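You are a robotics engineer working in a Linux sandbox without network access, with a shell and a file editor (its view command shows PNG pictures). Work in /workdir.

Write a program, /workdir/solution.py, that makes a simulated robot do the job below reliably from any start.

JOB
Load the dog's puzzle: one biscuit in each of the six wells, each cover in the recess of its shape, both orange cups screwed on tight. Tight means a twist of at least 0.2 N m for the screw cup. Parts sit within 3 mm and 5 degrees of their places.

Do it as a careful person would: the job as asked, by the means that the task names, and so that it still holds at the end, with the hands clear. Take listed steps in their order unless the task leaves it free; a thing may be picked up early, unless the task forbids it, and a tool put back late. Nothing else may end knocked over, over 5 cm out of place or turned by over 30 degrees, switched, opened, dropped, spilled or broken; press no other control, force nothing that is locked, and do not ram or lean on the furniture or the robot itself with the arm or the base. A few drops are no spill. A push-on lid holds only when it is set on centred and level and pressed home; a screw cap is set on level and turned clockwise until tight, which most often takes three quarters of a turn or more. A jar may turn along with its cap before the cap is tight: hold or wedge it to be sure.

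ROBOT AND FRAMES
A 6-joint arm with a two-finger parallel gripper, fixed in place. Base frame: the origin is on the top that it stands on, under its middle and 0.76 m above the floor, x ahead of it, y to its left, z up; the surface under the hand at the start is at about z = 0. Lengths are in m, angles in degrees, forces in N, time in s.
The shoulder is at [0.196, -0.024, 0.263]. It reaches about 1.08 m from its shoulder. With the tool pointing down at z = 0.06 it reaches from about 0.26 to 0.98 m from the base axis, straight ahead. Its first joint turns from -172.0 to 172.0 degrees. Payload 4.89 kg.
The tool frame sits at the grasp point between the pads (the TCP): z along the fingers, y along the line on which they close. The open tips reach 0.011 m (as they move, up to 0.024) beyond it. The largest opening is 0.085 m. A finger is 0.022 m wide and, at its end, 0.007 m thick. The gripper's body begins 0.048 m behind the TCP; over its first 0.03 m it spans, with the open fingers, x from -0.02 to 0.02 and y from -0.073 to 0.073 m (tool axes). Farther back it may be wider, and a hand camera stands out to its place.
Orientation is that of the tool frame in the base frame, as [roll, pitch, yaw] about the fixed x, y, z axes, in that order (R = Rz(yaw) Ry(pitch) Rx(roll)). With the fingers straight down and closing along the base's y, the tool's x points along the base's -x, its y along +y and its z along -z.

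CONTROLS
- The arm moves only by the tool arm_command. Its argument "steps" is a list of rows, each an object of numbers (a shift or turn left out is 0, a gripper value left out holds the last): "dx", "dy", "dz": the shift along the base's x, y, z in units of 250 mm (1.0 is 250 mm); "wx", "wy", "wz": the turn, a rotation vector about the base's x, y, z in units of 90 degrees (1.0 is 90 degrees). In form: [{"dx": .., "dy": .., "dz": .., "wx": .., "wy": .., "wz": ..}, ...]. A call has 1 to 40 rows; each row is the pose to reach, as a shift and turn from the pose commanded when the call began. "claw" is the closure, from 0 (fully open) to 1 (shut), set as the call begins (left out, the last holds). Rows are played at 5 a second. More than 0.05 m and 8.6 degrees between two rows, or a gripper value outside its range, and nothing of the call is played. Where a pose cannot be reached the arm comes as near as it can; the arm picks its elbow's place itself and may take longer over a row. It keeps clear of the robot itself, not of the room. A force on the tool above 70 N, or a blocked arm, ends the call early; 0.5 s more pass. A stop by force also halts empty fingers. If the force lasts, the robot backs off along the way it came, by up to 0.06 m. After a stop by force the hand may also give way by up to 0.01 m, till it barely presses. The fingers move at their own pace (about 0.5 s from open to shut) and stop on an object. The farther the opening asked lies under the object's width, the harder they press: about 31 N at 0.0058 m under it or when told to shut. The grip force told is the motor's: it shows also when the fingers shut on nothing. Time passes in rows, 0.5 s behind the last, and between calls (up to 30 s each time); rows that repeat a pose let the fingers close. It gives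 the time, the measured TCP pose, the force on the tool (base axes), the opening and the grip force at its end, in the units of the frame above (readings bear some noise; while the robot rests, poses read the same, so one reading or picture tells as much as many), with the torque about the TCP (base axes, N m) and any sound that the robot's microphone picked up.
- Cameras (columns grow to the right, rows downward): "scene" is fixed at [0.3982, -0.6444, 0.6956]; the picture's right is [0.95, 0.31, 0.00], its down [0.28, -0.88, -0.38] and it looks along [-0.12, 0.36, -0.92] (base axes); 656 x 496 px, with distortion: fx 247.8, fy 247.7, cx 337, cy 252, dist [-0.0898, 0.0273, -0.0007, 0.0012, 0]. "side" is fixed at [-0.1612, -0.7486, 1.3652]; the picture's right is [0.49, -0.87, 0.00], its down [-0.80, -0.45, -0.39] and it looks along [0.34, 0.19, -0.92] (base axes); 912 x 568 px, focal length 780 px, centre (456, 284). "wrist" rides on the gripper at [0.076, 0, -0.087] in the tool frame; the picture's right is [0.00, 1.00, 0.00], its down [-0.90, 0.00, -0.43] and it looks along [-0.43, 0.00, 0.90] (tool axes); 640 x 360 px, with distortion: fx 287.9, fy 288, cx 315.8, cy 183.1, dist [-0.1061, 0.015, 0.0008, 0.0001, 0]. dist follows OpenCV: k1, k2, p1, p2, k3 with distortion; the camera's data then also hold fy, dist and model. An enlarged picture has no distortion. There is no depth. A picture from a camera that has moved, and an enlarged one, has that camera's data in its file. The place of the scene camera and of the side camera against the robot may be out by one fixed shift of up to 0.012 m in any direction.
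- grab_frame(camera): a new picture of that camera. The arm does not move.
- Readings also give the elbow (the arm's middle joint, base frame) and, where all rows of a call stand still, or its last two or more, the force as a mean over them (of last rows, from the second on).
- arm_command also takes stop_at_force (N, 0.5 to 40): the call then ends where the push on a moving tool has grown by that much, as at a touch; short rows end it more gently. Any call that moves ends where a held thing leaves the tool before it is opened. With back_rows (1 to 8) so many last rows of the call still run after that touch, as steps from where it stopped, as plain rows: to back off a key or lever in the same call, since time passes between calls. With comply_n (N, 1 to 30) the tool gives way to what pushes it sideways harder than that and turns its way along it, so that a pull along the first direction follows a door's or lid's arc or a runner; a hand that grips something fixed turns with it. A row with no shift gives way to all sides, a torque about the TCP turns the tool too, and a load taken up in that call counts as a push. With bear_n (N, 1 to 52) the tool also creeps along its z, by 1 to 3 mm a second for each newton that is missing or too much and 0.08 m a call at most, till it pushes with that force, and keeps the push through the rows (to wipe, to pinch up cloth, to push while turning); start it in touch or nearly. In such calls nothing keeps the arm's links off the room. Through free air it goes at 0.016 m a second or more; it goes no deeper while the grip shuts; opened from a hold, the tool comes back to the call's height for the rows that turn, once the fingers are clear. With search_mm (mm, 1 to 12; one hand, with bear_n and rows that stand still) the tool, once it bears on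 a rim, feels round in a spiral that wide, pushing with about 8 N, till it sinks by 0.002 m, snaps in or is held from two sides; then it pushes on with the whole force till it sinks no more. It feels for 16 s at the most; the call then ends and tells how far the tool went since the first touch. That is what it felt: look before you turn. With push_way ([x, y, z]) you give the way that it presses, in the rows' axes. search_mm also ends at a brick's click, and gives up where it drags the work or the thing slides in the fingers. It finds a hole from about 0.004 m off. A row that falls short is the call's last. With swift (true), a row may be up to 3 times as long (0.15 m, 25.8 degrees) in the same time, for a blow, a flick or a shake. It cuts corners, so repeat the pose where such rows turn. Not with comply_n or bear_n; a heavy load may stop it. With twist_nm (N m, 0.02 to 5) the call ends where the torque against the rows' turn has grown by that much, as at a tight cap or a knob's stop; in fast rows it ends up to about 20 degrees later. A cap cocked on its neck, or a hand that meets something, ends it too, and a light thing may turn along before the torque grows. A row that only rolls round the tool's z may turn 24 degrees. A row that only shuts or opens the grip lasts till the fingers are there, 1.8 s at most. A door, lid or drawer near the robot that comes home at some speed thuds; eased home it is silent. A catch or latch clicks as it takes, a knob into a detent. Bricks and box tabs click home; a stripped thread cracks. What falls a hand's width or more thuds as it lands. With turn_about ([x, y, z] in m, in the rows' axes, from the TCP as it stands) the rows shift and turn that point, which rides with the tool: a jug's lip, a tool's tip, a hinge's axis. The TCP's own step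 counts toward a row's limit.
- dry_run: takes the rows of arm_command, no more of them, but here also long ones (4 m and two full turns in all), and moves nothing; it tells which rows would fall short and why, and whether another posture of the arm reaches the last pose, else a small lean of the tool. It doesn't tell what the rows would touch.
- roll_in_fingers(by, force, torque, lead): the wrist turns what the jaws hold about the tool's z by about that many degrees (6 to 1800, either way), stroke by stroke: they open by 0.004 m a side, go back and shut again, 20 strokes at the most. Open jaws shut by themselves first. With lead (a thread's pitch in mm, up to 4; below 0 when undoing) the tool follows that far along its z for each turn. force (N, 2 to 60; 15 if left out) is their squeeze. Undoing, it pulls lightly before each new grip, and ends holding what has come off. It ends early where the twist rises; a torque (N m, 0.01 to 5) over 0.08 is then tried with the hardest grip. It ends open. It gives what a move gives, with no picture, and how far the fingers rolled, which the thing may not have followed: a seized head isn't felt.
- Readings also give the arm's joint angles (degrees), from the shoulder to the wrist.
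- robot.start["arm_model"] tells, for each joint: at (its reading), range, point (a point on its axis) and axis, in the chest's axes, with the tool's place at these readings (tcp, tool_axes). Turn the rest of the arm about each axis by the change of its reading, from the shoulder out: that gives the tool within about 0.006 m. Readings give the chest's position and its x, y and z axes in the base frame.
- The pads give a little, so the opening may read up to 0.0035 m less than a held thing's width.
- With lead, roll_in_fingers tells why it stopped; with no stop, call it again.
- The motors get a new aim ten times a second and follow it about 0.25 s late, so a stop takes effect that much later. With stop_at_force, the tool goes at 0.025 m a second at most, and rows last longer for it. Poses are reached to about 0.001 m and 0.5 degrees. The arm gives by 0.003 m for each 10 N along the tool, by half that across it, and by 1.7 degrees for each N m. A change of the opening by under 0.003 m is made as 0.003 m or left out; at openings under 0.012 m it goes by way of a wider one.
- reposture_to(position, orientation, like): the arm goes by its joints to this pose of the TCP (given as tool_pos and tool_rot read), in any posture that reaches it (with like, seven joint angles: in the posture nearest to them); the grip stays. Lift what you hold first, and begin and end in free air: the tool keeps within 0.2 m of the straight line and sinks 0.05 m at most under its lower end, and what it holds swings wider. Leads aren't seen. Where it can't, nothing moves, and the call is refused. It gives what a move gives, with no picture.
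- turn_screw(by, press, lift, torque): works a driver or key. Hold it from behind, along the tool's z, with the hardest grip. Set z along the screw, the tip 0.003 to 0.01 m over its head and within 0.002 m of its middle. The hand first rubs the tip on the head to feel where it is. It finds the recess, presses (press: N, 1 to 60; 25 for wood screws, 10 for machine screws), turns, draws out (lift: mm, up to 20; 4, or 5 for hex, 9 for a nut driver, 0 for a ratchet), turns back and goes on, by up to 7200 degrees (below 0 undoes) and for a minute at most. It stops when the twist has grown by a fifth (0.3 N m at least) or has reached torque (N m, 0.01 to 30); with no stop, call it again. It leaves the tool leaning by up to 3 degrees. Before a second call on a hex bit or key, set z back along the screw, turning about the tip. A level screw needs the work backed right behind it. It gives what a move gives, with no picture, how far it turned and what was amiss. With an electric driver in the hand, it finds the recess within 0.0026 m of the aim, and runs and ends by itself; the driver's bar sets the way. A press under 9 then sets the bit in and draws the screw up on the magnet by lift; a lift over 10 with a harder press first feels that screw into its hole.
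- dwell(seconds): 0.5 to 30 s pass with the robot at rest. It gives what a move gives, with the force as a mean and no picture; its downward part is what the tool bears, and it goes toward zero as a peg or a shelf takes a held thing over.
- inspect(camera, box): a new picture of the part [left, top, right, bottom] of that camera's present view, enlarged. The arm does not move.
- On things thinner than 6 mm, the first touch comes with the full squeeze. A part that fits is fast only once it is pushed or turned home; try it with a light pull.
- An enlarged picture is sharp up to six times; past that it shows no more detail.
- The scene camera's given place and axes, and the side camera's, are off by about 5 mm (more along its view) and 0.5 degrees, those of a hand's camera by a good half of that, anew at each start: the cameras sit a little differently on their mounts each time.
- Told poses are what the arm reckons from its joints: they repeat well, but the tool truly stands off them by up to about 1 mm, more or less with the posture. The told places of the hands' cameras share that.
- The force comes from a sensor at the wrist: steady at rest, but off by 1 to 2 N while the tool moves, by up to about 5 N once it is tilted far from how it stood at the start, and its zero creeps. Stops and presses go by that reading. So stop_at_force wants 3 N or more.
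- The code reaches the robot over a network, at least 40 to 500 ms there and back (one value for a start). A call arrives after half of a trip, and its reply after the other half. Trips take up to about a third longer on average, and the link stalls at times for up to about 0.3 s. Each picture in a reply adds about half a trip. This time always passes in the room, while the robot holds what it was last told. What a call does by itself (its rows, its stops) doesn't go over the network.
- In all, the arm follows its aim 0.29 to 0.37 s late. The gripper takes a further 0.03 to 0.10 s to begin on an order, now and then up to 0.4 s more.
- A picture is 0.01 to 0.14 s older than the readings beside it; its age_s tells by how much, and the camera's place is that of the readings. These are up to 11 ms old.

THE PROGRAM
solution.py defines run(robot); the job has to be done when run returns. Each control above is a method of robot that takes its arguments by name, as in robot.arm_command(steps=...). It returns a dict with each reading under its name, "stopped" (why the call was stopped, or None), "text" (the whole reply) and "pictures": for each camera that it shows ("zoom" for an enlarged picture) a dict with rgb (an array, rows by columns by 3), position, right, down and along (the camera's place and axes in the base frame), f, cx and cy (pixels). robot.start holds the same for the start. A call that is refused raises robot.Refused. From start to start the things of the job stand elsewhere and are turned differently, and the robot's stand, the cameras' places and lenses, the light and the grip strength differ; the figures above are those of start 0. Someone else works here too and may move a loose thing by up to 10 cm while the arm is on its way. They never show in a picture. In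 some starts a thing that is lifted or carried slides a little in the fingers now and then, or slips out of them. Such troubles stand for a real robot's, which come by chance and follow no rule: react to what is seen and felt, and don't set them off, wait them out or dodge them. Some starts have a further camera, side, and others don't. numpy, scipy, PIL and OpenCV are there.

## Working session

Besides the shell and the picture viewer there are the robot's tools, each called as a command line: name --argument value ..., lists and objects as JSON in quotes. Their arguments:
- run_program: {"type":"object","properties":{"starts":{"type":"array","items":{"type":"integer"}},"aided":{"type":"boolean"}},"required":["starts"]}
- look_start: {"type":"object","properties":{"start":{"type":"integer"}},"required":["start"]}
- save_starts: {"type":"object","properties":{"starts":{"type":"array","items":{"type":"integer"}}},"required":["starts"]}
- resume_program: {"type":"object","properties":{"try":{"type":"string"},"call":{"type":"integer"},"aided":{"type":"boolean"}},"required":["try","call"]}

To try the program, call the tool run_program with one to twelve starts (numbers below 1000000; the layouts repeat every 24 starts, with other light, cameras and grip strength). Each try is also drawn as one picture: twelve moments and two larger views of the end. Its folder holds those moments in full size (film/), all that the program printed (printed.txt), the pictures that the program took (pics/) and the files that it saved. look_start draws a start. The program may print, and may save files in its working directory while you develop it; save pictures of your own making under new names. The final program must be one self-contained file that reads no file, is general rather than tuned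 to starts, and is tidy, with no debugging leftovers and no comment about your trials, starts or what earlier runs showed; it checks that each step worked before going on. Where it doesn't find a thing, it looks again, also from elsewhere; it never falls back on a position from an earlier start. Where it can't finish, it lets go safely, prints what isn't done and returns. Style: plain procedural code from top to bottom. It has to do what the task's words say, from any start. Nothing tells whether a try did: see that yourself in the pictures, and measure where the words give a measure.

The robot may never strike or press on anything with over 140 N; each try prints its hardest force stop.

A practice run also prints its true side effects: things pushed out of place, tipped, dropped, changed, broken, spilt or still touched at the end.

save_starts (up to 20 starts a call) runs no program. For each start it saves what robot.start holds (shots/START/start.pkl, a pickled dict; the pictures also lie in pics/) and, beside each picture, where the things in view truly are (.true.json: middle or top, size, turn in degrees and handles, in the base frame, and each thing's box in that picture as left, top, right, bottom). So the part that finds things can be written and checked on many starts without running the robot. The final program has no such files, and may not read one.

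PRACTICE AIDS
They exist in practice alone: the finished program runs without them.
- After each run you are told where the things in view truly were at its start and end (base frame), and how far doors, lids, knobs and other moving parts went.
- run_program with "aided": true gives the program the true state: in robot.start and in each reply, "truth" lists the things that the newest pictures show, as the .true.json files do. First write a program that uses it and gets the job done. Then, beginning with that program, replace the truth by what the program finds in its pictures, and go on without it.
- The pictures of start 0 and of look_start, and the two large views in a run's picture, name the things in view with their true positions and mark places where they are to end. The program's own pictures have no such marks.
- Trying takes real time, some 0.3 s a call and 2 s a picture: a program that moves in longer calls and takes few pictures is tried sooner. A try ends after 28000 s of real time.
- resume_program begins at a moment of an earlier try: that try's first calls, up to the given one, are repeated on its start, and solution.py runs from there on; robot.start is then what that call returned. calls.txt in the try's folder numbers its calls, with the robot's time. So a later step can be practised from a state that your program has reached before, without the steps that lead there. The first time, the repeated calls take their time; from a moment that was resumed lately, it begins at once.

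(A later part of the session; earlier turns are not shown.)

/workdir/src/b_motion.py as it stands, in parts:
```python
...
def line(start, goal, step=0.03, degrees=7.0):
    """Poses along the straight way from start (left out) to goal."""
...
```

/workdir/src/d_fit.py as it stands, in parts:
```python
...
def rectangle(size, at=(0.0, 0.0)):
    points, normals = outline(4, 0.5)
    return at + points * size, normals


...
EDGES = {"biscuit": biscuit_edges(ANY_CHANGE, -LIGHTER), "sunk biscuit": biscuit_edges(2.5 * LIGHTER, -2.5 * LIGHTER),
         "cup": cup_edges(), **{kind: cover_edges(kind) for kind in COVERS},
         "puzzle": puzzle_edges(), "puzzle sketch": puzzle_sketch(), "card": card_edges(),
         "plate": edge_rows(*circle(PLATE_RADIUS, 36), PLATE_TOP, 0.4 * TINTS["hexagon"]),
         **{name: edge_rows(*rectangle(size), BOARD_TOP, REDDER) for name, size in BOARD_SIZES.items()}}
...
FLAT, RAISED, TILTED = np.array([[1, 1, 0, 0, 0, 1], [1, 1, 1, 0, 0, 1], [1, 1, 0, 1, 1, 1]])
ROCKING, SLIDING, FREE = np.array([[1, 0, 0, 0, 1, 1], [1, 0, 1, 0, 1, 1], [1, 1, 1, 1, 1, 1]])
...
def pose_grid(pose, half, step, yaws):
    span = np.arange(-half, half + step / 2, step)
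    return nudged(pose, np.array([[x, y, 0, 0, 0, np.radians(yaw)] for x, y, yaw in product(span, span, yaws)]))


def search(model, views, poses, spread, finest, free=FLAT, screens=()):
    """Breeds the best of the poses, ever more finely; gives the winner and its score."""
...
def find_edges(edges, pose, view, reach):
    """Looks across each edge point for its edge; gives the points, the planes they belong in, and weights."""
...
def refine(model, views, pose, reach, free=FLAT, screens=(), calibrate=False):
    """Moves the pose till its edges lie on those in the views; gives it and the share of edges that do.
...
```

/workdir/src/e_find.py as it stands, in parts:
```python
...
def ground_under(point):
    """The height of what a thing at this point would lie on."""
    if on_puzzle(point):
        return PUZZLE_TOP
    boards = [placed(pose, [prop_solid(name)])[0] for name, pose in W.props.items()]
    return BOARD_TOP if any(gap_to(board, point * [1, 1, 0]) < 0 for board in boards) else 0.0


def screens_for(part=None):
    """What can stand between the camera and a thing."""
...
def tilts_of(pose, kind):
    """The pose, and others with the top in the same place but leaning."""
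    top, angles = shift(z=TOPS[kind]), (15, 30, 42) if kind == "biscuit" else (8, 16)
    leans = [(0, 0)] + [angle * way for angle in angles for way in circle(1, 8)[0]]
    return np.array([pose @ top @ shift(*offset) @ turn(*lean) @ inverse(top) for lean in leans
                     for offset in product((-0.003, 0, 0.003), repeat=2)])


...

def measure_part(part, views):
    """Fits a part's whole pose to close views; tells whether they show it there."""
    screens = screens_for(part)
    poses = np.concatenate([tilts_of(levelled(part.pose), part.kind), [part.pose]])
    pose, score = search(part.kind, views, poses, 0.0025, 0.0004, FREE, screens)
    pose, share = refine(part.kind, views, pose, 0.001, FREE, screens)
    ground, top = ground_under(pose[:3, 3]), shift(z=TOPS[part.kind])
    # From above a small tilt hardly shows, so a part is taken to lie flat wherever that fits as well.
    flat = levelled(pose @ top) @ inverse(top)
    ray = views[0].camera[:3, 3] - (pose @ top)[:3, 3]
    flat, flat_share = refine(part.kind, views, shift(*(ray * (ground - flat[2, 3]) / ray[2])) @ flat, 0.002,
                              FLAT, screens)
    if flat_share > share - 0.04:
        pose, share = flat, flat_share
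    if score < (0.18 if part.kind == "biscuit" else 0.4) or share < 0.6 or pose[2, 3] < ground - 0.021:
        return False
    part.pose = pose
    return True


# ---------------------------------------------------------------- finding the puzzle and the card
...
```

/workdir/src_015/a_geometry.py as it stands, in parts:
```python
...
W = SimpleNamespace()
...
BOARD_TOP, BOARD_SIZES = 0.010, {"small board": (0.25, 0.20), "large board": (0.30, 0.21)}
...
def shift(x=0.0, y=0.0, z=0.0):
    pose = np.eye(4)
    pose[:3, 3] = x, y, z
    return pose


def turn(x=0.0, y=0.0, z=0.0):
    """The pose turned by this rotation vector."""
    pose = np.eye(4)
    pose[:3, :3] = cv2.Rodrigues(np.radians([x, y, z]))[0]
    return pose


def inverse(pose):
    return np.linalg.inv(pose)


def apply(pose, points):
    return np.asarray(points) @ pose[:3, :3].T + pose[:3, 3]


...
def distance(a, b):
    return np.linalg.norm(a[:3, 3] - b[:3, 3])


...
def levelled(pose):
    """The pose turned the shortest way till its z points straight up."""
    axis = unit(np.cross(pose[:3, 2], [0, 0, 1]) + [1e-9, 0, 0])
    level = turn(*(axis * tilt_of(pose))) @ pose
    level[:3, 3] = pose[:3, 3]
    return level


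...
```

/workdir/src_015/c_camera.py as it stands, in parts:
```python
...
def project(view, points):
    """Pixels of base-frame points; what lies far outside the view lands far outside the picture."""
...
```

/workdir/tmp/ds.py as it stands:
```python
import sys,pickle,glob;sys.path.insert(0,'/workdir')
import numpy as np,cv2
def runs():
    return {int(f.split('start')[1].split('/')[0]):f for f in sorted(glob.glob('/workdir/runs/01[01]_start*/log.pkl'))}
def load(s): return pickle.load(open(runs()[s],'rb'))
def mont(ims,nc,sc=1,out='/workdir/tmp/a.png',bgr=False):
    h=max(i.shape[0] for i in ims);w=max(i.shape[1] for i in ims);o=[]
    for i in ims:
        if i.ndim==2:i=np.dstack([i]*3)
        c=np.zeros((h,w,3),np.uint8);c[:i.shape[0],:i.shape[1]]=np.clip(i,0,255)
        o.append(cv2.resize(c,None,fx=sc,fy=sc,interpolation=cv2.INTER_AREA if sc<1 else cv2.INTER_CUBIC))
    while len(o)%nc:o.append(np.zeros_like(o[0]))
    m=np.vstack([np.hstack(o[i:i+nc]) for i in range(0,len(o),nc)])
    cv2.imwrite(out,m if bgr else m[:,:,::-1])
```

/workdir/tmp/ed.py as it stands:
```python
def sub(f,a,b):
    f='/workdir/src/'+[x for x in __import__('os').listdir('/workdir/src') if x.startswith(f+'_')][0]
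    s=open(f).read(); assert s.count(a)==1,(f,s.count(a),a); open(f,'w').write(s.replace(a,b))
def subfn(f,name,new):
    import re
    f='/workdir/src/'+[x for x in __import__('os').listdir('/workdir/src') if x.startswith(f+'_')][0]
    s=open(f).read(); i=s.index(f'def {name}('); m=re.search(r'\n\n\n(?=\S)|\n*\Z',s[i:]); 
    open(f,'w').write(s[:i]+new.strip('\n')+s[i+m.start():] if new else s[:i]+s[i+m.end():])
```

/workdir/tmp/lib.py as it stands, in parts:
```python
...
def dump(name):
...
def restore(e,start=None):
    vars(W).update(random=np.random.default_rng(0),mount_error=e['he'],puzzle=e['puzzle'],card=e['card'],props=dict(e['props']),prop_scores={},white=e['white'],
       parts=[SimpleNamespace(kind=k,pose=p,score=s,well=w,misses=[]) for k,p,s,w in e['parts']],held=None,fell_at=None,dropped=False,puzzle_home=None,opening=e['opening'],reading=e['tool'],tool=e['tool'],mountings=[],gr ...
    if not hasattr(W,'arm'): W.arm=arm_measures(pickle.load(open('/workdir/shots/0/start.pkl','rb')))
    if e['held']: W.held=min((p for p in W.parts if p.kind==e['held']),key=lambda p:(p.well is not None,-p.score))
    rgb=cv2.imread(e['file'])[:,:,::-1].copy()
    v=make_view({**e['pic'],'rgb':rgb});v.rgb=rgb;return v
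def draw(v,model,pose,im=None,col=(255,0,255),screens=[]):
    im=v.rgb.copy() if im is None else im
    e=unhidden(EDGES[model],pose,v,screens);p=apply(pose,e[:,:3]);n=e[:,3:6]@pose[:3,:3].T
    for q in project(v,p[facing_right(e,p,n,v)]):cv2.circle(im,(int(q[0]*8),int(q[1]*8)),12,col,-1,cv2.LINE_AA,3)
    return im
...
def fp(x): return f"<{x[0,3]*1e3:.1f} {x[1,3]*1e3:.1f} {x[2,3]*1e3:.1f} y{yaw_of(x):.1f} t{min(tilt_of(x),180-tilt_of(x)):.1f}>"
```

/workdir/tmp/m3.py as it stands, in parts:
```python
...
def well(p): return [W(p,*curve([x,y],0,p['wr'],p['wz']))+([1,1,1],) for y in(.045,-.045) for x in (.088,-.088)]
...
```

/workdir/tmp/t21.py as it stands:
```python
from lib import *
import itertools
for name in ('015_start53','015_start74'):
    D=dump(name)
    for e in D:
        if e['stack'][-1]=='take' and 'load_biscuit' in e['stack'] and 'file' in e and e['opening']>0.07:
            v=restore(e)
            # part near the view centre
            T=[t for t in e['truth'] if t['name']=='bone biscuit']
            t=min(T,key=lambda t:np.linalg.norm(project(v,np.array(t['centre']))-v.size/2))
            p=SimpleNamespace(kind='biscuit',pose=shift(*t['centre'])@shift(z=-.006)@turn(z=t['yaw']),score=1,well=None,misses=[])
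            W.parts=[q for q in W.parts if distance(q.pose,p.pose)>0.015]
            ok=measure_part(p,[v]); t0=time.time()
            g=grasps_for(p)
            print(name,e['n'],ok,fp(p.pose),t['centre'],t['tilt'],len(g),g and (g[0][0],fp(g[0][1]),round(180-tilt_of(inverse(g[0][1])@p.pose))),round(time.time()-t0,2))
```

```bash
cd /workdir/tmp; sed -i "s/if e\['stack'\]\[-1\]=='take'/if e['stack'][-1:]==['take']/" t21.py; python t21.py
```

```text
015_start53 34 True <382.0 -163.0 10.0 y130.9 t0.0> [0.381, -0.163, 0.016] 0 12 ('ends', '<382.0 -163.0 37.6 y40.9 t0.0>', 0) 0.07
015_start53 42 False <413.0 -85.0 10.0 y14.0 t0.0> [0.413, -0.085, 0.016] 0 12 ('ends', '<413.0 -85.0 37.6 y104.0 t0.0>', 0) 0.06
015_start53 46 True <414.3 -84.4 10.0 y14.8 t0.0> [0.413, -0.085, 0.016] 0 12 ('ends', '<414.3 -84.4 37.6 y104.8 t0.0>', 0) 0.07
015_start53 71 True <248.3 -83.5 10.0 y37.9 t0.0> [0.247, -0.084, 0.016] 0 12 ('ends', '<251.2 -87.2 37.2 y127.9 t24.0>', 24) 0.08
015_start53 92 True <216.8 -489.6 36.0 y-25.3 t0.0> [0.216, -0.49, 0.042] 0 12 ('ends', '<216.8 -489.6 63.6 y64.7 t0.0>', 0) 0.07
015_start53 117 True <327.3 -105.7 10.0 y129.2 t0.0> [0.326, -0.106, 0.016] 0 12 ('ends', '<328.5 -104.6 39.0 y39.2 t8.0>', 8) 0.07
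015_start53 142 True <221.4 -152.3 0.0 y-50.3 t0.0> [0.222, -0.152, 0.012] 18 0 [] 0.32
015_start53 163 True <295.9 -527.0 36.0 y-25.4 t0.0> [0.295, -0.527, 0.042] 0 12 ('ends', '<295.9 -527.0 63.6 y64.6 t0.0>', 0) 0.07
015_start53 187 True <296.8 -524.2 30.5 y-22.4 t17.2> [0.298, -0.522, 0.042] 0 0 [] 0.56
015_start53 191 True <324.9 -264.9 10.0 y59.5 t0.0> [0.324, -0.265, 0.016] 0 12 ('ends', '<324.9 -264.9 37.6 y149.5 t0.0>', 0) 0.06
015_start53 216 True <220.7 -229.0 0.0 y-171.3 t0.0> [0.222, -0.229, 0.012] 17 12 ('waist', '<222.6 -228.7 30.7 y-171.3 t8.0>', 8) 0.18
015_start53 237 True <295.3 -519.9 50.1 y-175.0 t27.1> [0.295, -0.526, 0.054] 0 12 ('ends', '<296.2 -532.4 74.7 y95.3 t27.1>', 0) 0.07
015_start53 264 True <300.4 -513.3 29.5 y-15.1 t16.0> [0.299, -0.517, 0.042] 0 8 ('ends', '<298.6 -518.6 60.5 y-105.1 t0.7>', 16) 0.53
015_start53 284 True <218.8 -485.4 29.4 y-25.2 t19.1> [0.216, -0.489, 0.042] 0 2 ('ends', '<214.6 -490.3 62.3 y-115.4 t6.0>', 24) 0.52
015_start74 59 True <872.9 -253.5 10.0 y92.2 t0.0> [0.874, -0.253, 0.016] 0 12 ('ends', '<872.9 -253.5 37.6 y2.2 t0.0>', 0) 0.07
015_start74 84 True <932.6 -295.3 10.0 y4.3 t0.0> [0.934, -0.295, 0.016] 0 12 ('ends', '<932.5 -293.7 39.0 y94.3 t8.0>', 8) 0.08
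015_start74 109 True <894.8 -363.5 10.0 y169.0 t0.0> [0.896, -0.363, 0.016] 0 12 ('ends', '<894.8 -363.5 37.6 y79.0 t0.0>', 0) 0.08
015_start74 141 True <752.9 -341.7 7.3 y104.7 t29.6> [0.751, -0.341, 0.012] 28 12 ('ends', '<747.6 -338.8 33.4 y11.5 t21.5>', 48) 0.17
015_start74 161 True <537.1 -350.0 36.0 y89.9 t0.0> [0.538, -0.35, 0.042] 0 12 ('ends', '<537.1 -350.0 63.6 y-0.1 t0.0>', 0) 0.06
015_start74 190 True <1049.2 -241.4 0.0 y156.8 t0.0> [1.05, -0.241, 0.006] 0 12 ('waist', '<1042.7 -238.6 28.5 y156.8 t32.0>', 32) 0.13
015_start74 211 True <535.9 -351.7 36.0 y120.3 t0.0> [0.536, -0.351, 0.042] 0 12 ('waist', '<535.9 -351.7 65.4 y120.3 t0.0>', 0) 0.21
015_start74 240 True <802.9 -225.2 0.0 y29.1 t0.0> [0.803, -0.225, 0.006] 0 12 ('ends', '<800.6 -221.1 28.7 y119.1 t24.0>', 24) 0.14
015_start74 260 True <535.1 -351.0 36.0 y0.4 t0.0> [0.536, -0.351, 0.042] 0 12 ('ends', '<535.1 -351.0 63.6 y90.4 t0.0>', 0) 0.07
015_start74 296 False <810.0 -248.0 10.0 y64.0 t0.0> [0.81, -0.248, 0.016] 81 12 ('ends', '<810.0 -248.0 37.6 y154.0 t0.0>', 0) 0.08
015_start74 303 False <495.0 -396.0 9.0 y62.0 t0.0> [0.495, -0.396, 0.015] 0 0 [] 0.53
015_start74 314 False <810.0 -248.0 10.0 y64.0 t0.0> [0.81, -0.248, 0.016] 81 12 ('ends', '<810.0 -248.0 37.6 y154.0 t0.0>', 0) 0.07
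015_start74 329 False <583.0 -303.0 9.0 y123.0 t0.0> [0.583, -0.303, 0.015] 0 0 [] 0.5
015_start74 370 False <583.0 -303.0 9.0 y123.0 t0.0> [0.583, -0.303, 0.015] 0 0 [] 0.5
015_start74 392 False <810.0 -248.0 10.0 y64.0 t0.0> [0.81, -0.248, 0.016] 81 12 ('ends', '<810.0 -248.0 37.6 y154.0 t0.0>', 0) 0.08
015_start74 418 False <583.0 -303.0 9.0 y123.0 t0.0> [0.583, -0.303, 0.015] 0 0 [] 0.5
015_start74 459 False <583.0 -303.0 9.0 y123.0 t0.0> [0.583, -0.303, 0.015] 0 0 [] 0.52
```

```bash
cd /workdir/tmp; cat > e2.py <<'E'
from ed import *
subfn('e','measure_part','''
def measure_part(part, views):
    """Fits a part's whole pose to close views; tells whether they show it there."""
    kind, screens = part.kind, screens_for(part)
    poses = np.concatenate([tilts_of(levelled(part.pose), kind), [part.pose]])
    pose, score = search(kind, views, poses, 0.0025, 0.0004, FREE, screens)
    pose, share = refine(kind, views, pose, 0.001, FREE, screens)
    # From above a small tilt hardly shows, so a part is taken to lie flat where it can and where that fits as well.
    ground, flat = ground_under(pose[:3, 3]), levelled(pose)
    flat[2, 3] = ground
    flat, flat_score = search(kind, views, pose_grid(flat, 0.008, 0.002, (-6, 0, 6)), 0.002, 0.0004, FLAT, screens)
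    flat, flat_share = refine(kind, views, flat, 0.001, FLAT, screens)
    underside = apply(flat, 0.85 * EDGES[kind][::4, :3])
    if flat_share > share - 0.04 and max(map(ground_under, underside)) <= ground:
        pose, score, share = flat, max(score, flat_score), flat_share
    if score < (0.18 if kind == "biscuit" else 0.4) or share < 0.6 or pose[2, 3] < ground - 0.021:
        return False
    part.pose = pose
    return True
''')
E
python e2.py; python t21.py | head -24
```

```text
015_start53 34 True <382.0 -163.0 10.0 y130.9 t0.0> [0.381, -0.163, 0.016] 0 12 ('ends', '<382.0 -163.0 37.6 y40.9 t0.0>', 0) 0.06
015_start53 42 False <413.0 -85.0 10.0 y14.0 t0.0> [0.413, -0.085, 0.016] 0 12 ('ends', '<413.0 -85.0 37.6 y104.0 t0.0>', 0) 0.06
015_start53 46 True <414.3 -84.4 10.0 y14.8 t0.0> [0.413, -0.085, 0.016] 0 12 ('ends', '<414.3 -84.4 37.6 y104.8 t0.0>', 0) 0.07
015_start53 71 True <248.3 -83.4 10.0 y37.9 t0.0> [0.247, -0.084, 0.016] 0 12 ('ends', '<251.2 -87.2 37.2 y127.9 t24.0>', 24) 0.08
015_start53 92 True <216.7 -489.7 36.0 y-26.1 t0.0> [0.216, -0.49, 0.042] 0 12 ('ends', '<216.7 -489.7 63.6 y63.9 t0.0>', 0) 0.07
015_start53 117 True <327.3 -105.7 10.0 y129.2 t0.0> [0.326, -0.106, 0.016] 0 12 ('ends', '<328.5 -104.6 39.0 y39.2 t8.0>', 8) 0.07
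015_start53 142 True <221.5 -152.3 0.0 y-50.3 t0.0> [0.222, -0.152, 0.012] 18 0 [] 0.32
015_start53 163 True <294.4 -531.4 35.9 y-23.9 t23.6> [0.295, -0.527, 0.042] 0 12 ('ends', '<296.2 -525.1 62.6 y66.1 t1.9>', 24) 0.08
015_start53 187 True <296.8 -524.2 30.5 y-22.4 t17.2> [0.298, -0.522, 0.042] 0 0 [] 0.54
015_start53 191 True <324.9 -264.9 10.0 y59.5 t0.0> [0.324, -0.265, 0.016] 0 12 ('ends', '<324.9 -264.9 37.6 y149.5 t0.0>', 0) 0.06
015_start53 216 True <224.8 -228.7 7.4 y-171.6 t19.2> [0.222, -0.229, 0.012] 17 12 ('ends', '<216.0 -234.2 34.5 y106.3 t29.5>', 24) 0.12
015_start53 237 True <295.3 -519.9 50.1 y-175.0 t27.1> [0.295, -0.526, 0.054] 0 12 ('ends', '<296.2 -532.4 74.7 y95.3 t27.1>', 0) 0.06
015_start53 264 True <300.4 -513.3 29.5 y-15.1 t16.0> [0.299, -0.517, 0.042] 0 8 ('ends', '<298.6 -518.6 60.5 y-105.1 t0.7>', 16) 0.53
015_start53 284 True <218.8 -485.4 29.4 y-25.2 t19.1> [0.216, -0.489, 0.042] 0 2 ('ends', '<214.6 -490.3 62.3 y-115.4 t6.0>', 24) 0.5
015_start74 59 True <872.9 -253.5 10.0 y92.2 t0.0> [0.874, -0.253, 0.016] 0 12 ('ends', '<872.9 -253.5 37.6 y2.2 t0.0>', 0) 0.07
015_start74 84 True <932.6 -295.3 10.0 y4.3 t0.0> [0.934, -0.295, 0.016] 0 12 ('ends', '<932.5 -293.7 39.0 y94.3 t8.0>', 8) 0.08
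015_start74 109 True <894.8 -363.5 10.0 y169.0 t0.0> [0.896, -0.363, 0.016] 0 12 ('ends', '<894.8 -363.5 37.6 y79.0 t0.0>', 0) 0.07
015_start74 141 True <752.9 -341.7 7.3 y104.7 t29.6> [0.751, -0.341, 0.012] 28 12 ('ends', '<747.6 -338.8 33.4 y11.5 t21.5>', 48) 0.16
015_start74 161 True <537.2 -350.0 36.0 y89.9 t0.0> [0.538, -0.35, 0.042] 0 12 ('ends', '<537.2 -350.0 63.6 y-0.1 t0.0>', 0) 0.06
015_start74 190 True <1049.2 -241.4 0.0 y156.9 t0.0> [1.05, -0.241, 0.006] 0 12 ('waist', '<1042.7 -238.6 28.5 y156.9 t32.0>', 32) 0.13
015_start74 211 True <535.9 -351.6 36.0 y120.3 t0.0> [0.536, -0.351, 0.042] 0 12 ('waist', '<535.9 -351.6 65.4 y120.3 t0.0>', 0) 0.19
015_start74 240 True <802.9 -225.2 0.0 y29.1 t0.0> [0.803, -0.225, 0.006] 0 12 ('ends', '<800.6 -221.1 28.7 y119.1 t24.0>', 24) 0.13
015_start74 260 True <535.1 -351.0 36.0 y0.5 t0.0> [0.536, -0.351, 0.042] 0 12 ('ends', '<535.1 -351.0 63.6 y90.5 t0.0>', 0) 0.06
015_start74 296 False <810.0 -248.0 10.0 y64.0 t0.0> [0.81, -0.248, 0.016] 81 12 ('ends', '<810.0 -248.0 37.6 y154.0 t0.0>', 0) 0.08
```

```bash
cd /workdir/tmp; cat > t22.py <<'E'
from lib import *
D=dump('015_start53'); ims=[]
_r=refine
def refine(*a,**k):
    r=_r(*a,**k); print('   refine',a[4],fp(r[0]),round(r[1],2)); L.append(r[0]); return r
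import lib; lib.refine=refine
for e in D:
    if e['n'] in (142,216,163,187,264,284):
        v=restore(e);L=[]
        T=[t for t in e['truth'] if t['name']=='bone biscuit']
        t=min(T,key=lambda t:np.linalg.norm(project(v,np.array(t['centre']))-v.size/2))
        p=SimpleNamespace(kind='biscuit',pose=shift(*t['centre'])@shift(z=-.006)@turn(z=t['yaw']),score=1,well=None,misses=[])
        W.parts=[q for q in W.parts if distance(q.pose,p.pose)>0.015]
        print(e['n'],t['centre'],t['tilt'],{k:fp(x) for k,x in W.props.items()})
        ok=measure_part(p,[v])
        im=draw(v,'biscuit',L[0]); im=draw(v,'biscuit',L[1],im,(0,255,0))
        for k,x in W.props.items():
            c=apply(x,np.c_[rectangle(BOARD_SIZES.get(k,(0.1,0.1)))[0],np.full(36,.01)])
            for a,b in zip(c,c[1:]):
                q=project(v,np.array([a,b])); 
                if abs(q).max()<3000: cv2.line(im,tuple(map(int,q[0])),tuple(map(int,q[1])),(0,255,255),1)
        ims.append(cv2.resize(im,(640,360)))
mont(ims,3,0.8)
E
python t22.py
```

```text
142 [0.222, -0.152, 0.012] 18 {'large board': '<349.1 -824.0 0.0 y90.1 t0.0>', 'small board': '<337.7 -179.5 0.0 y90.1 t0.0>'}
   refine [1 1 1 1 1 1] <225.6 -151.8 6.0 y-50.4 t20.5> 0.82
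   refine [1 1 0 0 0 1] <221.5 -152.3 0.0 y-50.3 t0.0> 0.82
163 [0.295, -0.527, 0.042] 0 {'large board': '<349.1 -824.0 0.0 y90.1 t0.0>', 'small board': '<337.7 -179.5 0.0 y90.1 t0.0>'}
   refine [1 1 1 1 1 1] <294.4 -531.4 35.9 y-23.9 t23.6> 0.82
   refine [1 1 0 0 0 1] <296.1 -526.6 36.0 y-24.3 t0.0> 0.74
187 [0.298, -0.522, 0.042] 0 {'large board': '<349.1 -824.0 0.0 y90.1 t0.0>', 'small board': '<337.7 -179.5 0.0 y90.1 t0.0>'}
   refine [1 1 1 1 1 1] <296.8 -524.2 30.5 y-22.4 t17.2> 0.81
   refine [1 1 0 0 0 1] <298.7 -520.8 36.0 y-21.4 t0.0> 0.57
216 [0.222, -0.229, 0.012] 17 {'large board': '<349.1 -824.0 0.0 y90.1 t0.0>', 'small board': '<337.7 -179.5 0.0 y90.1 t0.0>'}
   refine [1 1 1 1 1 1] <224.8 -228.7 7.4 y-171.6 t19.2> 0.82
   refine [1 1 0 0 0 1] <220.7 -229.1 0.0 y-171.6 t0.0> 0.74
264 [0.299, -0.517, 0.042] 0 {'large board': '<349.1 -824.0 0.0 y90.1 t0.0>', 'small board': '<337.7 -179.5 0.0 y90.1 t0.0>'}
   refine [1 1 1 1 1 1] <300.4 -513.3 29.5 y-15.1 t16.0> 0.82
   refine [1 1 0 0 0 1] <299.5 -515.7 36.0 y-14.2 t0.0> 0.6
284 [0.216, -0.489, 0.042] 0 {'large board': '<349.1 -824.0 0.0 y90.1 t0.0>', 'small board': '<337.7 -179.5 0.0 y90.1 t0.0>'}
   refine [1 1 1 1 1 1] <218.8 -485.4 29.4 y-25.2 t19.1> 0.82
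   refine [1 1 0 0 0 1] <216.5 -488.7 36.0 y-22.7 t0.0> 0.66
```

View /workdir/tmp/a.png

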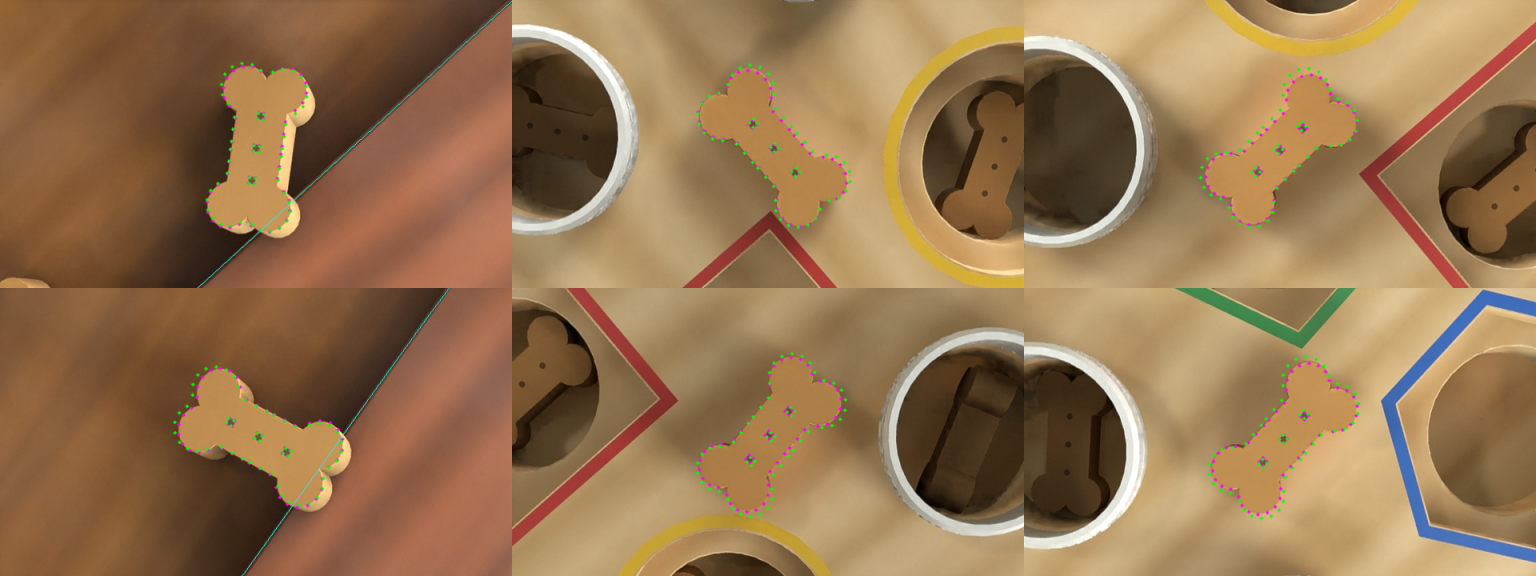

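```bash
cd /workdir/tmp; cat > t23.py <<'E'
from lib import *
from scipy.optimize import least_squares
base=EDGES['biscuit'].copy()
for name in ('015_start53','015_start74','015_start72','015_start54','015_start60'):
    D=dump(name)
    for e in D:
        if e['stack'][-1:]==['take'] and 'load_biscuit' in e['stack'] and 'file' in e and e['opening']>0.07:
            v=restore(e)
            T=[t for t in e['truth'] if t['name']=='bone biscuit']
            t=min(T,key=lambda t:np.linalg.norm(project(v,np.array(t['centre']))-v.size/2))
            if t['tilt'] or t['centre'][2]==.015 or np.linalg.norm(project(v,np.array(t['centre']))-v.size/2)>100: continue
            p=shift(*t['centre'])@shift(z=-.006)@turn(z=t['yaw'])
            p,_=search('biscuit',[v],pose_grid(p,.004,.001,[-3,0,3]),.001,.0004)
            p,sh=refine('biscuit',[v],p,.001)
            E=base[:-12]
            pts,pl,g,tr=find_edges(E,p,v,.0015)
            loc=apply(inverse(p),pts); n=pl@p[:3,:3]
            A=np.c_[n[:,0],n[:,1],n[:,1]*loc[:,0]-n[:,0]*loc[:,1],n[:,0]*loc[:,0],n[:,1]*loc[:,1]]
            r=least_squares(lambda x:(A@x-g)*1e4,np.zeros(5),loss='cauchy')
            print(name,e['n'],t['centre'],t['size'],'share %.2f'%sh,'sx %.3f sy %.3f'%tuple(1+r.x[3:]),'res %.2f'%(np.median(abs(r.fun))/10),'dist %.0f'%(1e3*distance(v.camera,p)),'age',e['pic'].get('age_s'))
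E
python t23.py
```

```text
015_start53 34 [0.381, -0.163, 0.016] [0.041, 0.022, 0.012] share 0.82 sx 0.998 sy 1.005 res 0.03 dist 206 age 0.033
015_start53 46 [0.413, -0.085, 0.016] [0.041, 0.022, 0.012] share 0.82 sx 1.000 sy 1.006 res 0.04 dist 205 age 0.024
015_start53 71 [0.247, -0.084, 0.016] [0.041, 0.022, 0.012] share 0.82 sx 1.000 sy 1.007 res 0.04 dist 206 age 0.045
015_start53 92 [0.216, -0.49, 0.042] [0.041, 0.022, 0.012] share 0.79 sx 0.996 sy 0.933 res 0.06 dist 211 age 0.03
015_start53 117 [0.326, -0.106, 0.016] [0.041, 0.022, 0.012] share 0.82 sx 0.999 sy 1.004 res 0.04 dist 206 age 0.026
015_start53 163 [0.295, -0.527, 0.042] [0.041, 0.022, 0.012] share 0.75 sx 0.996 sy 0.918 res 0.05 dist 211 age 0.019
015_start53 187 [0.298, -0.522, 0.042] [0.041, 0.022, 0.012] share 0.59 sx 0.971 sy 0.918 res 0.07 dist 204 age 0.036
015_start53 191 [0.324, -0.265, 0.016] [0.041, 0.022, 0.012] share 0.82 sx 1.000 sy 1.006 res 0.04 dist 206 age 0.039
015_start53 237 [0.295, -0.526, 0.054] [0.041, 0.022, 0.012] share 0.57 sx 0.997 sy 0.897 res 0.05 dist 210 age 0.03
015_start53 264 [0.299, -0.517, 0.042] [0.041, 0.022, 0.012] share 0.59 sx 0.968 sy 0.922 res 0.08 dist 206 age 0.033
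015_start53 284 [0.216, -0.489, 0.042] [0.041, 0.022, 0.012] share 0.65 sx 0.968 sy 0.916 res 0.09 dist 204 age 0.038
015_start74 59 [0.874, -0.253, 0.016] [0.041, 0.022, 0.012] share 0.82 sx 1.000 sy 1.009 res 0.04 dist 188 age 0.05
015_start74 84 [0.934, -0.295, 0.016] [0.041, 0.022, 0.012] share 0.82 sx 0.998 sy 1.007 res 0.03 dist 197 age 0.029
015_start74 109 [0.896, -0.363, 0.016] [0.041, 0.022, 0.012] share 0.82 sx 0.998 sy 1.005 res 0.04 dist 197 age 0.054
015_start74 161 [0.538, -0.35, 0.042] [0.041, 0.022, 0.012] share 0.78 sx 0.986 sy 0.993 res 0.05 dist 198 age 0.051
015_start74 190 [1.05, -0.241, 0.006] [0.041, 0.022, 0.012] share 0.82 sx 1.000 sy 1.006 res 0.03 dist 196 age 0.026
015_start74 211 [0.536, -0.351, 0.042] [0.041, 0.022, 0.012] share 0.82 sx 0.987 sy 0.974 res 0.05 dist 203 age 0.028
015_start74 240 [0.803, -0.225, 0.006] [0.041, 0.022, 0.012] share 0.82 sx 1.001 sy 1.008 res 0.03 dist 197 age 0.026
015_start74 260 [0.536, -0.351, 0.042] [0.041, 0.022, 0.012] share 0.82 sx 0.996 sy 0.983 res 0.06 dist 199 age 0.052
015_start72 37 [0.331, -0.182, 0.016] [0.041, 0.022, 0.012] share 0.82 sx 1.000 sy 1.005 res 0.04 dist 196 age 0.023
015_start72 62 [0.41, -0.092, 0.016] [0.041, 0.022, 0.012] share 0.82 sx 0.998 sy 1.003 res 0.05 dist 195 age 0.052
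015_start72 74 [0.328, -0.116, 0.016] [0.041, 0.022, 0.012] share 0.82 sx 0.999 sy 1.004 res 0.04 dist 195 age 0.031
015_start72 99 [0.204, -0.285, 0.006] [0.041, 0.022, 0.012] share 0.82 sx 1.001 sy 1.005 res 0.03 dist 195 age 0.048
015_start72 124 [0.285, -0.239, 0.016] [0.041, 0.022, 0.012] share 0.82 sx 0.997 sy 1.005 res 0.04 dist 196 age 0.024
015_start72 169 [0.325, -0.464, 0.042] [0.041, 0.022, 0.012] share 0.82 sx 0.999 sy 0.990 res 0.09 dist 196 age 0.052
015_start72 214 [0.324, -0.465, 0.042] [0.041, 0.022, 0.012] share 0.81 sx 0.994 sy 0.978 res 0.10 dist 197 age 0.025
015_start54 84 [0.445, -0.115, 0.016] [0.041, 0.022, 0.012] share 0.82 sx 1.000 sy 1.008 res 0.04 dist 196 age 0.029
015_start54 109 [0.501, -0.109, 0.006] [0.041, 0.022, 0.012] share 0.82 sx 0.999 sy 1.010 res 0.04 dist 195 age 0.038
015_start54 134 [0.539, -0.071, 0.006] [0.041, 0.022, 0.012] share 0.82 sx 1.000 sy 1.006 res 0.05 dist 196 age 0.035
015_start54 159 [0.297, -0.106, 0.016] [0.041, 0.022, 0.012] share 0.82 sx 1.002 sy 1.010 res 0.05 dist 196 age 0.034
015_start54 179 [0.61, 0.187, 0.042] [0.041, 0.022, 0.012] share 0.82 sx 0.998 sy 0.995 res 0.03 dist 201 age 0.051
015_start54 204 [0.351, -0.158, 0.016] [0.041, 0.022, 0.012] share 0.82 sx 0.999 sy 1.006 res 0.05 dist 196 age 0.054
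015_start60 52 [0.081, -0.35, 0.016] [0.041, 0.022, 0.012] share 0.82 sx 0.999 sy 1.005 res 0.05 dist 197 age 0.11
015_start60 102 [-0.008, -0.317, 0.006] [0.041, 0.022, 0.012] share 0.82 sx 1.000 sy 1.007 res 0.05 dist 197 age 0.124
015_start60 122 [0.515, -0.35, 0.042] [0.041, 0.022, 0.012] share 0.76 sx 1.004 sy 0.993 res 0.05 dist 202 age 0.115
015_start60 167 [0.426, -0.351, 0.042] [0.041, 0.022, 0.012] share 0.74 sx 0.998 sy 0.994 res 0.07 dist 199 age 0.109
015_start60 192 [0.303, -0.321, 0.006] [0.041, 0.022, 0.012] share 0.82 sx 1.001 sy 1.008 res 0.06 dist 197 age 0.127
015_start60 212 [0.425, -0.351, 0.042] [0.041, 0.022, 0.012] share 0.76 sx 0.997 sy 0.996 res 0.07 dist 200 age 0.135
015_start60 257 [0.425, -0.35, 0.042] [0.041, 0.022, 0.012] share 0.78 sx 0.999 sy 0.999 res 0.07 dist 200 age 0.125
```

```bash
cd /workdir; ls runs/015_start53; grep -ril 'dent\|squash\|crush' runs/*/*.txt runs/*/*.json 2>/dev/null | head; for s in 53 74 72 54 60; do echo $s; grep -E 'approach \((waist|ends)|set_opening 0.0(13|34|07|28)' runs/015_start$s/log.txt | grep -B1 set_opening | grep -v '^--' | cut -c1-70 | paste - - | head -14; done
```

```text
calls.txt
dump.pkl
film
film.png
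log.txt
pics
printed.txt
solution.py
53
   approach (waist,<414.1 -84.3 36.4 y-165.3 t0.0>) [-35.    0.3   0. 	   set_opening 0.0130 -> 0.018 23.2N
   approach (waist,<253.9 -78.8 38.5 y-141.9 t32.0>) [-27.    0.2   0.	   set_opening 0.0130 -> 0.0128 5.2N
   set_opening 0.0070 -> 0.012 22.2N	   approach (waist,<216.3 -492.9 65.2 y-25.5 t10.4>) [-88.5   0.5   0.
   set_opening 0.0130 -> 0.0176 23.1N	   approach (waist,<328.5 -106.9 37.7 y129.1 t8.0>) [-49.5   0.3   0. 
   set_opening 0.0130 -> 0.0184 22.8N	   approach (waist,<219.8 -157.8 34.9 y139.0 t24.9>) [-83.3   0.2   0.
   set_opening 0.0130 -> 0.0132 1.0N	   set_opening 0.0070 -> 0.012 21.0N
   approach (ends,<296.9 -525.2 63.7 y65.9 t0.1>) [-79.2   0.6   0.1  	   set_opening 0.0340 -> 0.0384 22.2N
   approach (waist,<324.9 -264.8 36.4 y59.6 t0.0>) [-66.    0.3   0.  	   set_opening 0.0130 -> 0.0188 27.0N
   approach (waist,<222.3 -227.4 35.4 y-173.4 t14.3>) [-69.9   0.3   0	   set_opening 0.0130 -> 0.0132 0.3N
   set_opening 0.0070 -> 0.0112 20.4N	   approach (waist,<295.7 -531.7 72.7 y-175.1 t26.1>) [-81.1   0.6   0
   set_opening 0.0130 -> 0.0192 29.7N	   approach (ends,<299.6 -515.9 62.0 y-104.2 t2.6>) [ -78.5    0.6    
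   set_opening 0.0340 -> 0.0384 20.8N	   approach (waist,<217.8 -486.6 63.9 y155.9 t7.4>) [-84.6   0.5   0.1
   set_opening 0.0130 -> 0.018 22.8N	
74
   approach (waist,<872.9 -253.6 36.4 y92.2 t0.0>) [-26.4   0.8   0.  	   set_opening 0.0130 -> 0.018 22.2N
   approach (waist,<930.8 -295.5 37.7 y4.3 t8.0>) [-28.3   0.9   0.   	   set_opening 0.0130 -> 0.0188 25.8N
   approach (waist,<894.8 -363.5 36.4 y-11.0 t0.0>) [-32.    0.9   0. 	   set_opening 0.0130 -> 0.0172 12.6N
   approach (ends,<747.9 -339.2 32.3 y11.8 t22.0>) [-30.1   0.8   0.  	   set_opening 0.0340 -> 0.0396 24.0N
   approach (waist,<537.4 -350.0 62.4 y89.8 t0.0>) [-49.3   0.6   0.1 	   set_opening 0.0130 -> 0.0192 25.2N
   approach (waist,<1042.7 -238.4 28.5 y156.6 t32.0>) [-20.9   1.    0	   set_opening 0.0130 -> 0.0128 0.2N
   set_opening 0.0070 -> 0.0124 26.5N	   approach (waist,<534.5 -352.8 64.0 y120.2 t5.8>) [-52.2   0.6   0.1
   set_opening 0.0130 -> 0.0176 22.4N	   approach (ends,<800.3 -221.1 28.7 y119.1 t24.0>) [-22.    0.8   0. 
   set_opening 0.0340 -> 0.0392 23.9N	   approach (waist,<535.1 -350.9 62.4 y0.3 t0.0>) [-49.6   0.6   0.1  
   set_opening 0.0130 -> 0.0184 25.2N	
72
   approach (waist,<330.0 -181.2 36.4 y132.8 t0.0>) [-58.2   0.3   0. 	   set_opening 0.0130 -> 0.0187 16.6N
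   approach (waist,<327.7 -115.4 36.4 y161.6 t0.0>) [-50.7   0.3   0. 	   set_opening 0.0130 -> 0.0185 16.8N
   approach (waist,<204.2 -284.9 26.4 y-161.9 t0.0>) [ -88.     0.3   	   set_opening 0.0130 -> 0.0192 17.5N
   approach (waist,<284.9 -238.1 36.4 y-106.3 t0.0>) [ -70.8    0.3   	   set_opening 0.0130 -> 0.0192 22.3N
   approach (ends,<226.1 -169.6 34.7 y151.5 t21.7>) [-81.9   0.2   0. 	   set_opening 0.0340 -> 0.0395 16.4N
   approach (waist,<324.8 -463.3 62.4 y95.0 t0.0>) [-74.8   0.5   0.1 	   set_opening 0.0130 -> 0.0185 17.4N
   approach (ends,<227.9 -88.6 29.1 y178.3 t27.5>) [-45.8   0.2   0.  	   set_opening 0.0340 -> 0.0395 16.1N
   approach (waist,<323.4 -464.6 62.4 y94.7 t0.0>) [-75.    0.5   0.1 	   set_opening 0.0130 -> 0.0192 22.1N
54
   approach (waist,<446.3 -114.4 36.4 y152.6 t0.0>) [-35.9   0.4   0. 	   set_opening 0.0130 -> 0.0185 17.0N
   approach (waist,<501.5 -108.8 26.4 y133.4 t0.0>) [-31.    0.4   0. 	   set_opening 0.0130 -> 0.0182 17.3N
   approach (waist,<539.7 -70.8 26.4 y-163.8 t0.0>) [-24.4   0.5   0. 	   set_opening 0.0130 -> 0.0185 16.5N
   approach (waist,<298.0 -109.5 38.4 y90.3 t16.0>) [-63.4   0.2   0. 	   set_opening 0.0130 -> 0.0205 21.7N
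   approach (waist,<611.8 187.1 62.4 y164.1 t0.0>) [ 5.4  0.6  0.1  0.	   set_opening 0.0130 -> 0.0195 21.9N
   approach (waist,<352.2 -157.7 36.4 y85.1 t0.0>) [-52.2   0.3   0.  	   set_opening 0.0130 -> 0.0191 22.2N
   approach (waist,<280.6 -178.5 32.2 y51.6 t19.5>) [-83.    0.2   0. 	   set_opening 0.0130 -> 0.0191 21.6N
60
   approach (waist,<82.7 -352.1 37.7 y136.2 t8.0>) [-103.6    0.3    0	   set_opening 0.0130 -> 0.0192 17.5N
   approach (waist,<83.4 -470.8 31.7 y113.6 t17.4>) [-101.5    0.5    	   set_opening 0.0130 -> 0.018 17.4N
   approach (ends,<-2.2 -320.7 27.0 y150.8 t32.0>) [-102.9    0.3    0	   set_opening 0.0340 -> 0.0396 16.9N
   approach (waist,<515.1 -350.4 62.4 y122.1 t0.0>) [-51.1   0.6   0.1	   set_opening 0.0130 -> 0.018 13.6N
   approach (ends,<184.2 -470.7 27.3 y89.8 t30.7>) [-91.    0.5   0.  	   set_opening 0.0340 -> 0.0396 16.9N
   approach (waist,<425.8 -351.3 62.4 y-149.9 t0.0>) [-59.2   0.5   0.	   set_opening 0.0130 -> 0.018 17.0N
   approach (ends,<298.2 -322.0 30.2 y-177.1 t24.0>) [-89.    0.3   0.	   set_opening 0.0340 -> 0.0396 17.2N
   approach (waist,<425.4 -351.8 62.4 y121.8 t0.0>) [-59.2   0.5   0.1	   set_opening 0.0130 -> 0.018 16.6N
   approach (ends,<296.6 -459.3 33.1 y-163.2 t20.5>) [-79.5   0.5   0.	   set_opening 0.0340 -> 0.0396 17.0N
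   approach (waist,<425.4 -350.6 62.4 y120.5 t0.0>) [-59.2   0.5   0.1	   set_opening 0.0130 -> 0.018 17.3N
```

```bash
cd /workdir; python - <<'E'
import sys; sys.path.insert(0,'tmp')
from lib import *
D=dump('015_start53')
for e in D[-40::13]:
    for t in e['truth']:
        if 'biscuit' in t['name']: print(e['n'],t)
E
```

```text
283 {'name': 'bone biscuit', 'centre': [0.236, -0.548, 0.015], 'size': [0.041, 0.022, 0.012], 'yaw': 12.0, 'tilt': 0, 'foot_top_z': [0.009, 0.021]}
283 {'name': 'bone biscuit', 'centre': [0.216, -0.489, 0.042], 'size': [0.041, 0.022, 0.012], 'yaw': -25.0, 'tilt': 0, 'foot_top_z': [0.036, 0.048]}
283 {'name': 'bone biscuit', 'centre': [0.316, -0.587, 0.015], 'size': [0.041, 0.022, 0.012], 'yaw': -25.0, 'tilt': 0, 'foot_top_z': [0.009, 0.021]}
283 {'name': 'bone biscuit', 'centre': [0.276, -0.465, 0.019], 'size': [0.041, 0.022, 0.012], 'yaw': -176.0, 'tilt': 90, 'foot_top_z': [0.008, 0.03]}
283 {'name': 'bone biscuit', 'centre': [0.354, -0.507, 0.015], 'size': [0.041, 0.022, 0.012], 'yaw': 96.0, 'tilt': 0, 'foot_top_z': [0.009, 0.021]}
283 {'name': 'bone biscuit', 'centre': [0.158, -0.513, 0.015], 'size': [0.041, 0.022, 0.012], 'yaw': 33.0, 'tilt': 0, 'foot_top_z': [0.009, 0.021]}
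283 {'name': 'biscuit board', 'centre': [0.337, -0.181, 0.005], 'size': [0.25, 0.2, 0.01], 'yaw': -90.0, 'tilt': 0, 'foot_top_z': [0.0, 0.01]}
335 {'name': 'bone biscuit', 'centre': [0.236, -0.548, 0.015], 'size': [0.041, 0.022, 0.012], 'yaw': 12.0, 'tilt': 0, 'foot_top_z': [0.009, 0.021]}
335 {'name': 'bone biscuit', 'centre': [0.195, -0.429, 0.015], 'size': [0.041, 0.022, 0.012], 'yaw': -25.0, 'tilt': 0, 'foot_top_z': [0.009, 0.021]}
335 {'name': 'bone biscuit', 'centre': [0.316, -0.587, 0.015], 'size': [0.041, 0.022, 0.012], 'yaw': -25.0, 'tilt': 0, 'foot_top_z': [0.009, 0.021]}
335 {'name': 'bone biscuit', 'centre': [0.276, -0.465, 0.019], 'size': [0.041, 0.022, 0.012], 'yaw': -176.0, 'tilt': 90, 'foot_top_z': [0.008, 0.03]}
335 {'name': 'bone biscuit', 'centre': [0.354, -0.507, 0.015], 'size': [0.041, 0.022, 0.012], 'yaw': 96.0, 'tilt': 0, 'foot_top_z': [0.009, 0.021]}
335 {'name': 'bone biscuit', 'centre': [0.158, -0.513, 0.015], 'size': [0.041, 0.022, 0.012], 'yaw': 33.0, 'tilt': 0, 'foot_top_z': [0.009, 0.021]}
395 {'name': 'bone biscuit', 'centre': [0.236, -0.548, 0.015], 'size': [0.041, 0.022, 0.012], 'yaw': 12.0, 'tilt': 0, 'foot_top_z': [0.009, 0.021]}
395 {'name': 'bone biscuit', 'centre': [0.195, -0.429, 0.015], 'size': [0.041, 0.022, 0.012], 'yaw': -25.0, 'tilt': 0, 'foot_top_z': [0.009, 0.021]}
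395 {'name': 'bone biscuit', 'centre': [0.316, -0.587, 0.015], 'size': [0.041, 0.022, 0.012], 'yaw': -25.0, 'tilt': 0, 'foot_top_z': [0.009, 0.021]}
395 {'name': 'bone biscuit', 'centre': [0.276, -0.465, 0.019], 'size': [0.041, 0.022, 0.012], 'yaw': -176.0, 'tilt': 90, 'foot_top_z': [0.008, 0.03]}
395 {'name': 'bone biscuit', 'centre': [0.354, -0.507, 0.015], 'size': [0.041, 0.022, 0.012], 'yaw': 96.0, 'tilt': 0, 'foot_top_z': [0.009, 0.021]}
395 {'name': 'bone biscuit', 'centre': [0.158, -0.513, 0.015], 'size': [0.041, 0.022, 0.012], 'yaw': 33.0, 'tilt': 0, 'foot_top_z': [0.009, 0.021]}
395 {'name': 'biscuit board', 'centre': [0.337, -0.181, 0.005], 'size': [0.25, 0.2, 0.01], 'yaw': -90.0, 'tilt': 0, 'foot_top_z': [0.0, 0.01]}
479 {'name': 'bone biscuit', 'centre': [0.236, -0.545, 0.015], 'size': [0.041, 0.022, 0.012], 'yaw': 12.0, 'tilt': 0, 'foot_top_z': [0.009, 0.021]}
479 {'name': 'bone biscuit', 'centre': [0.193, -0.427, 0.015], 'size': [0.041, 0.022, 0.012], 'yaw': -24.0, 'tilt': 0, 'foot_top_z': [0.009, 0.021]}
479 {'name': 'bone biscuit', 'centre': [0.315, -0.584, 0.015], 'size': [0.041, 0.022, 0.012], 'yaw': -25.0, 'tilt': 0, 'foot_top_z': [0.009, 0.021]}
479 {'name': 'bone biscuit', 'centre': [0.275, -0.462, 0.019], 'size': [0.041, 0.022, 0.012], 'yaw': -176.0, 'tilt': 90, 'foot_top_z': [0.008, 0.03]}
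479 {'name': 'bone biscuit', 'centre': [0.353, -0.503, 0.015], 'size': [0.041, 0.022, 0.012], 'yaw': 97.0, 'tilt': 0, 'foot_top_z': [0.009, 0.021]}
479 {'name': 'bone biscuit', 'centre': [0.157, -0.511, 0.015], 'size': [0.041, 0.022, 0.012], 'yaw': 33.0, 'tilt': 0, 'foot_top_z': [0.009, 0.021]}
479 {'name': 'biscuit board', 'centre': [0.337, -0.181, 0.005], 'size': [0.25, 0.2, 0.01], 'yaw': -90.0, 'tilt': 0, 'foot_top_z': [0.0, 0.01]}
```

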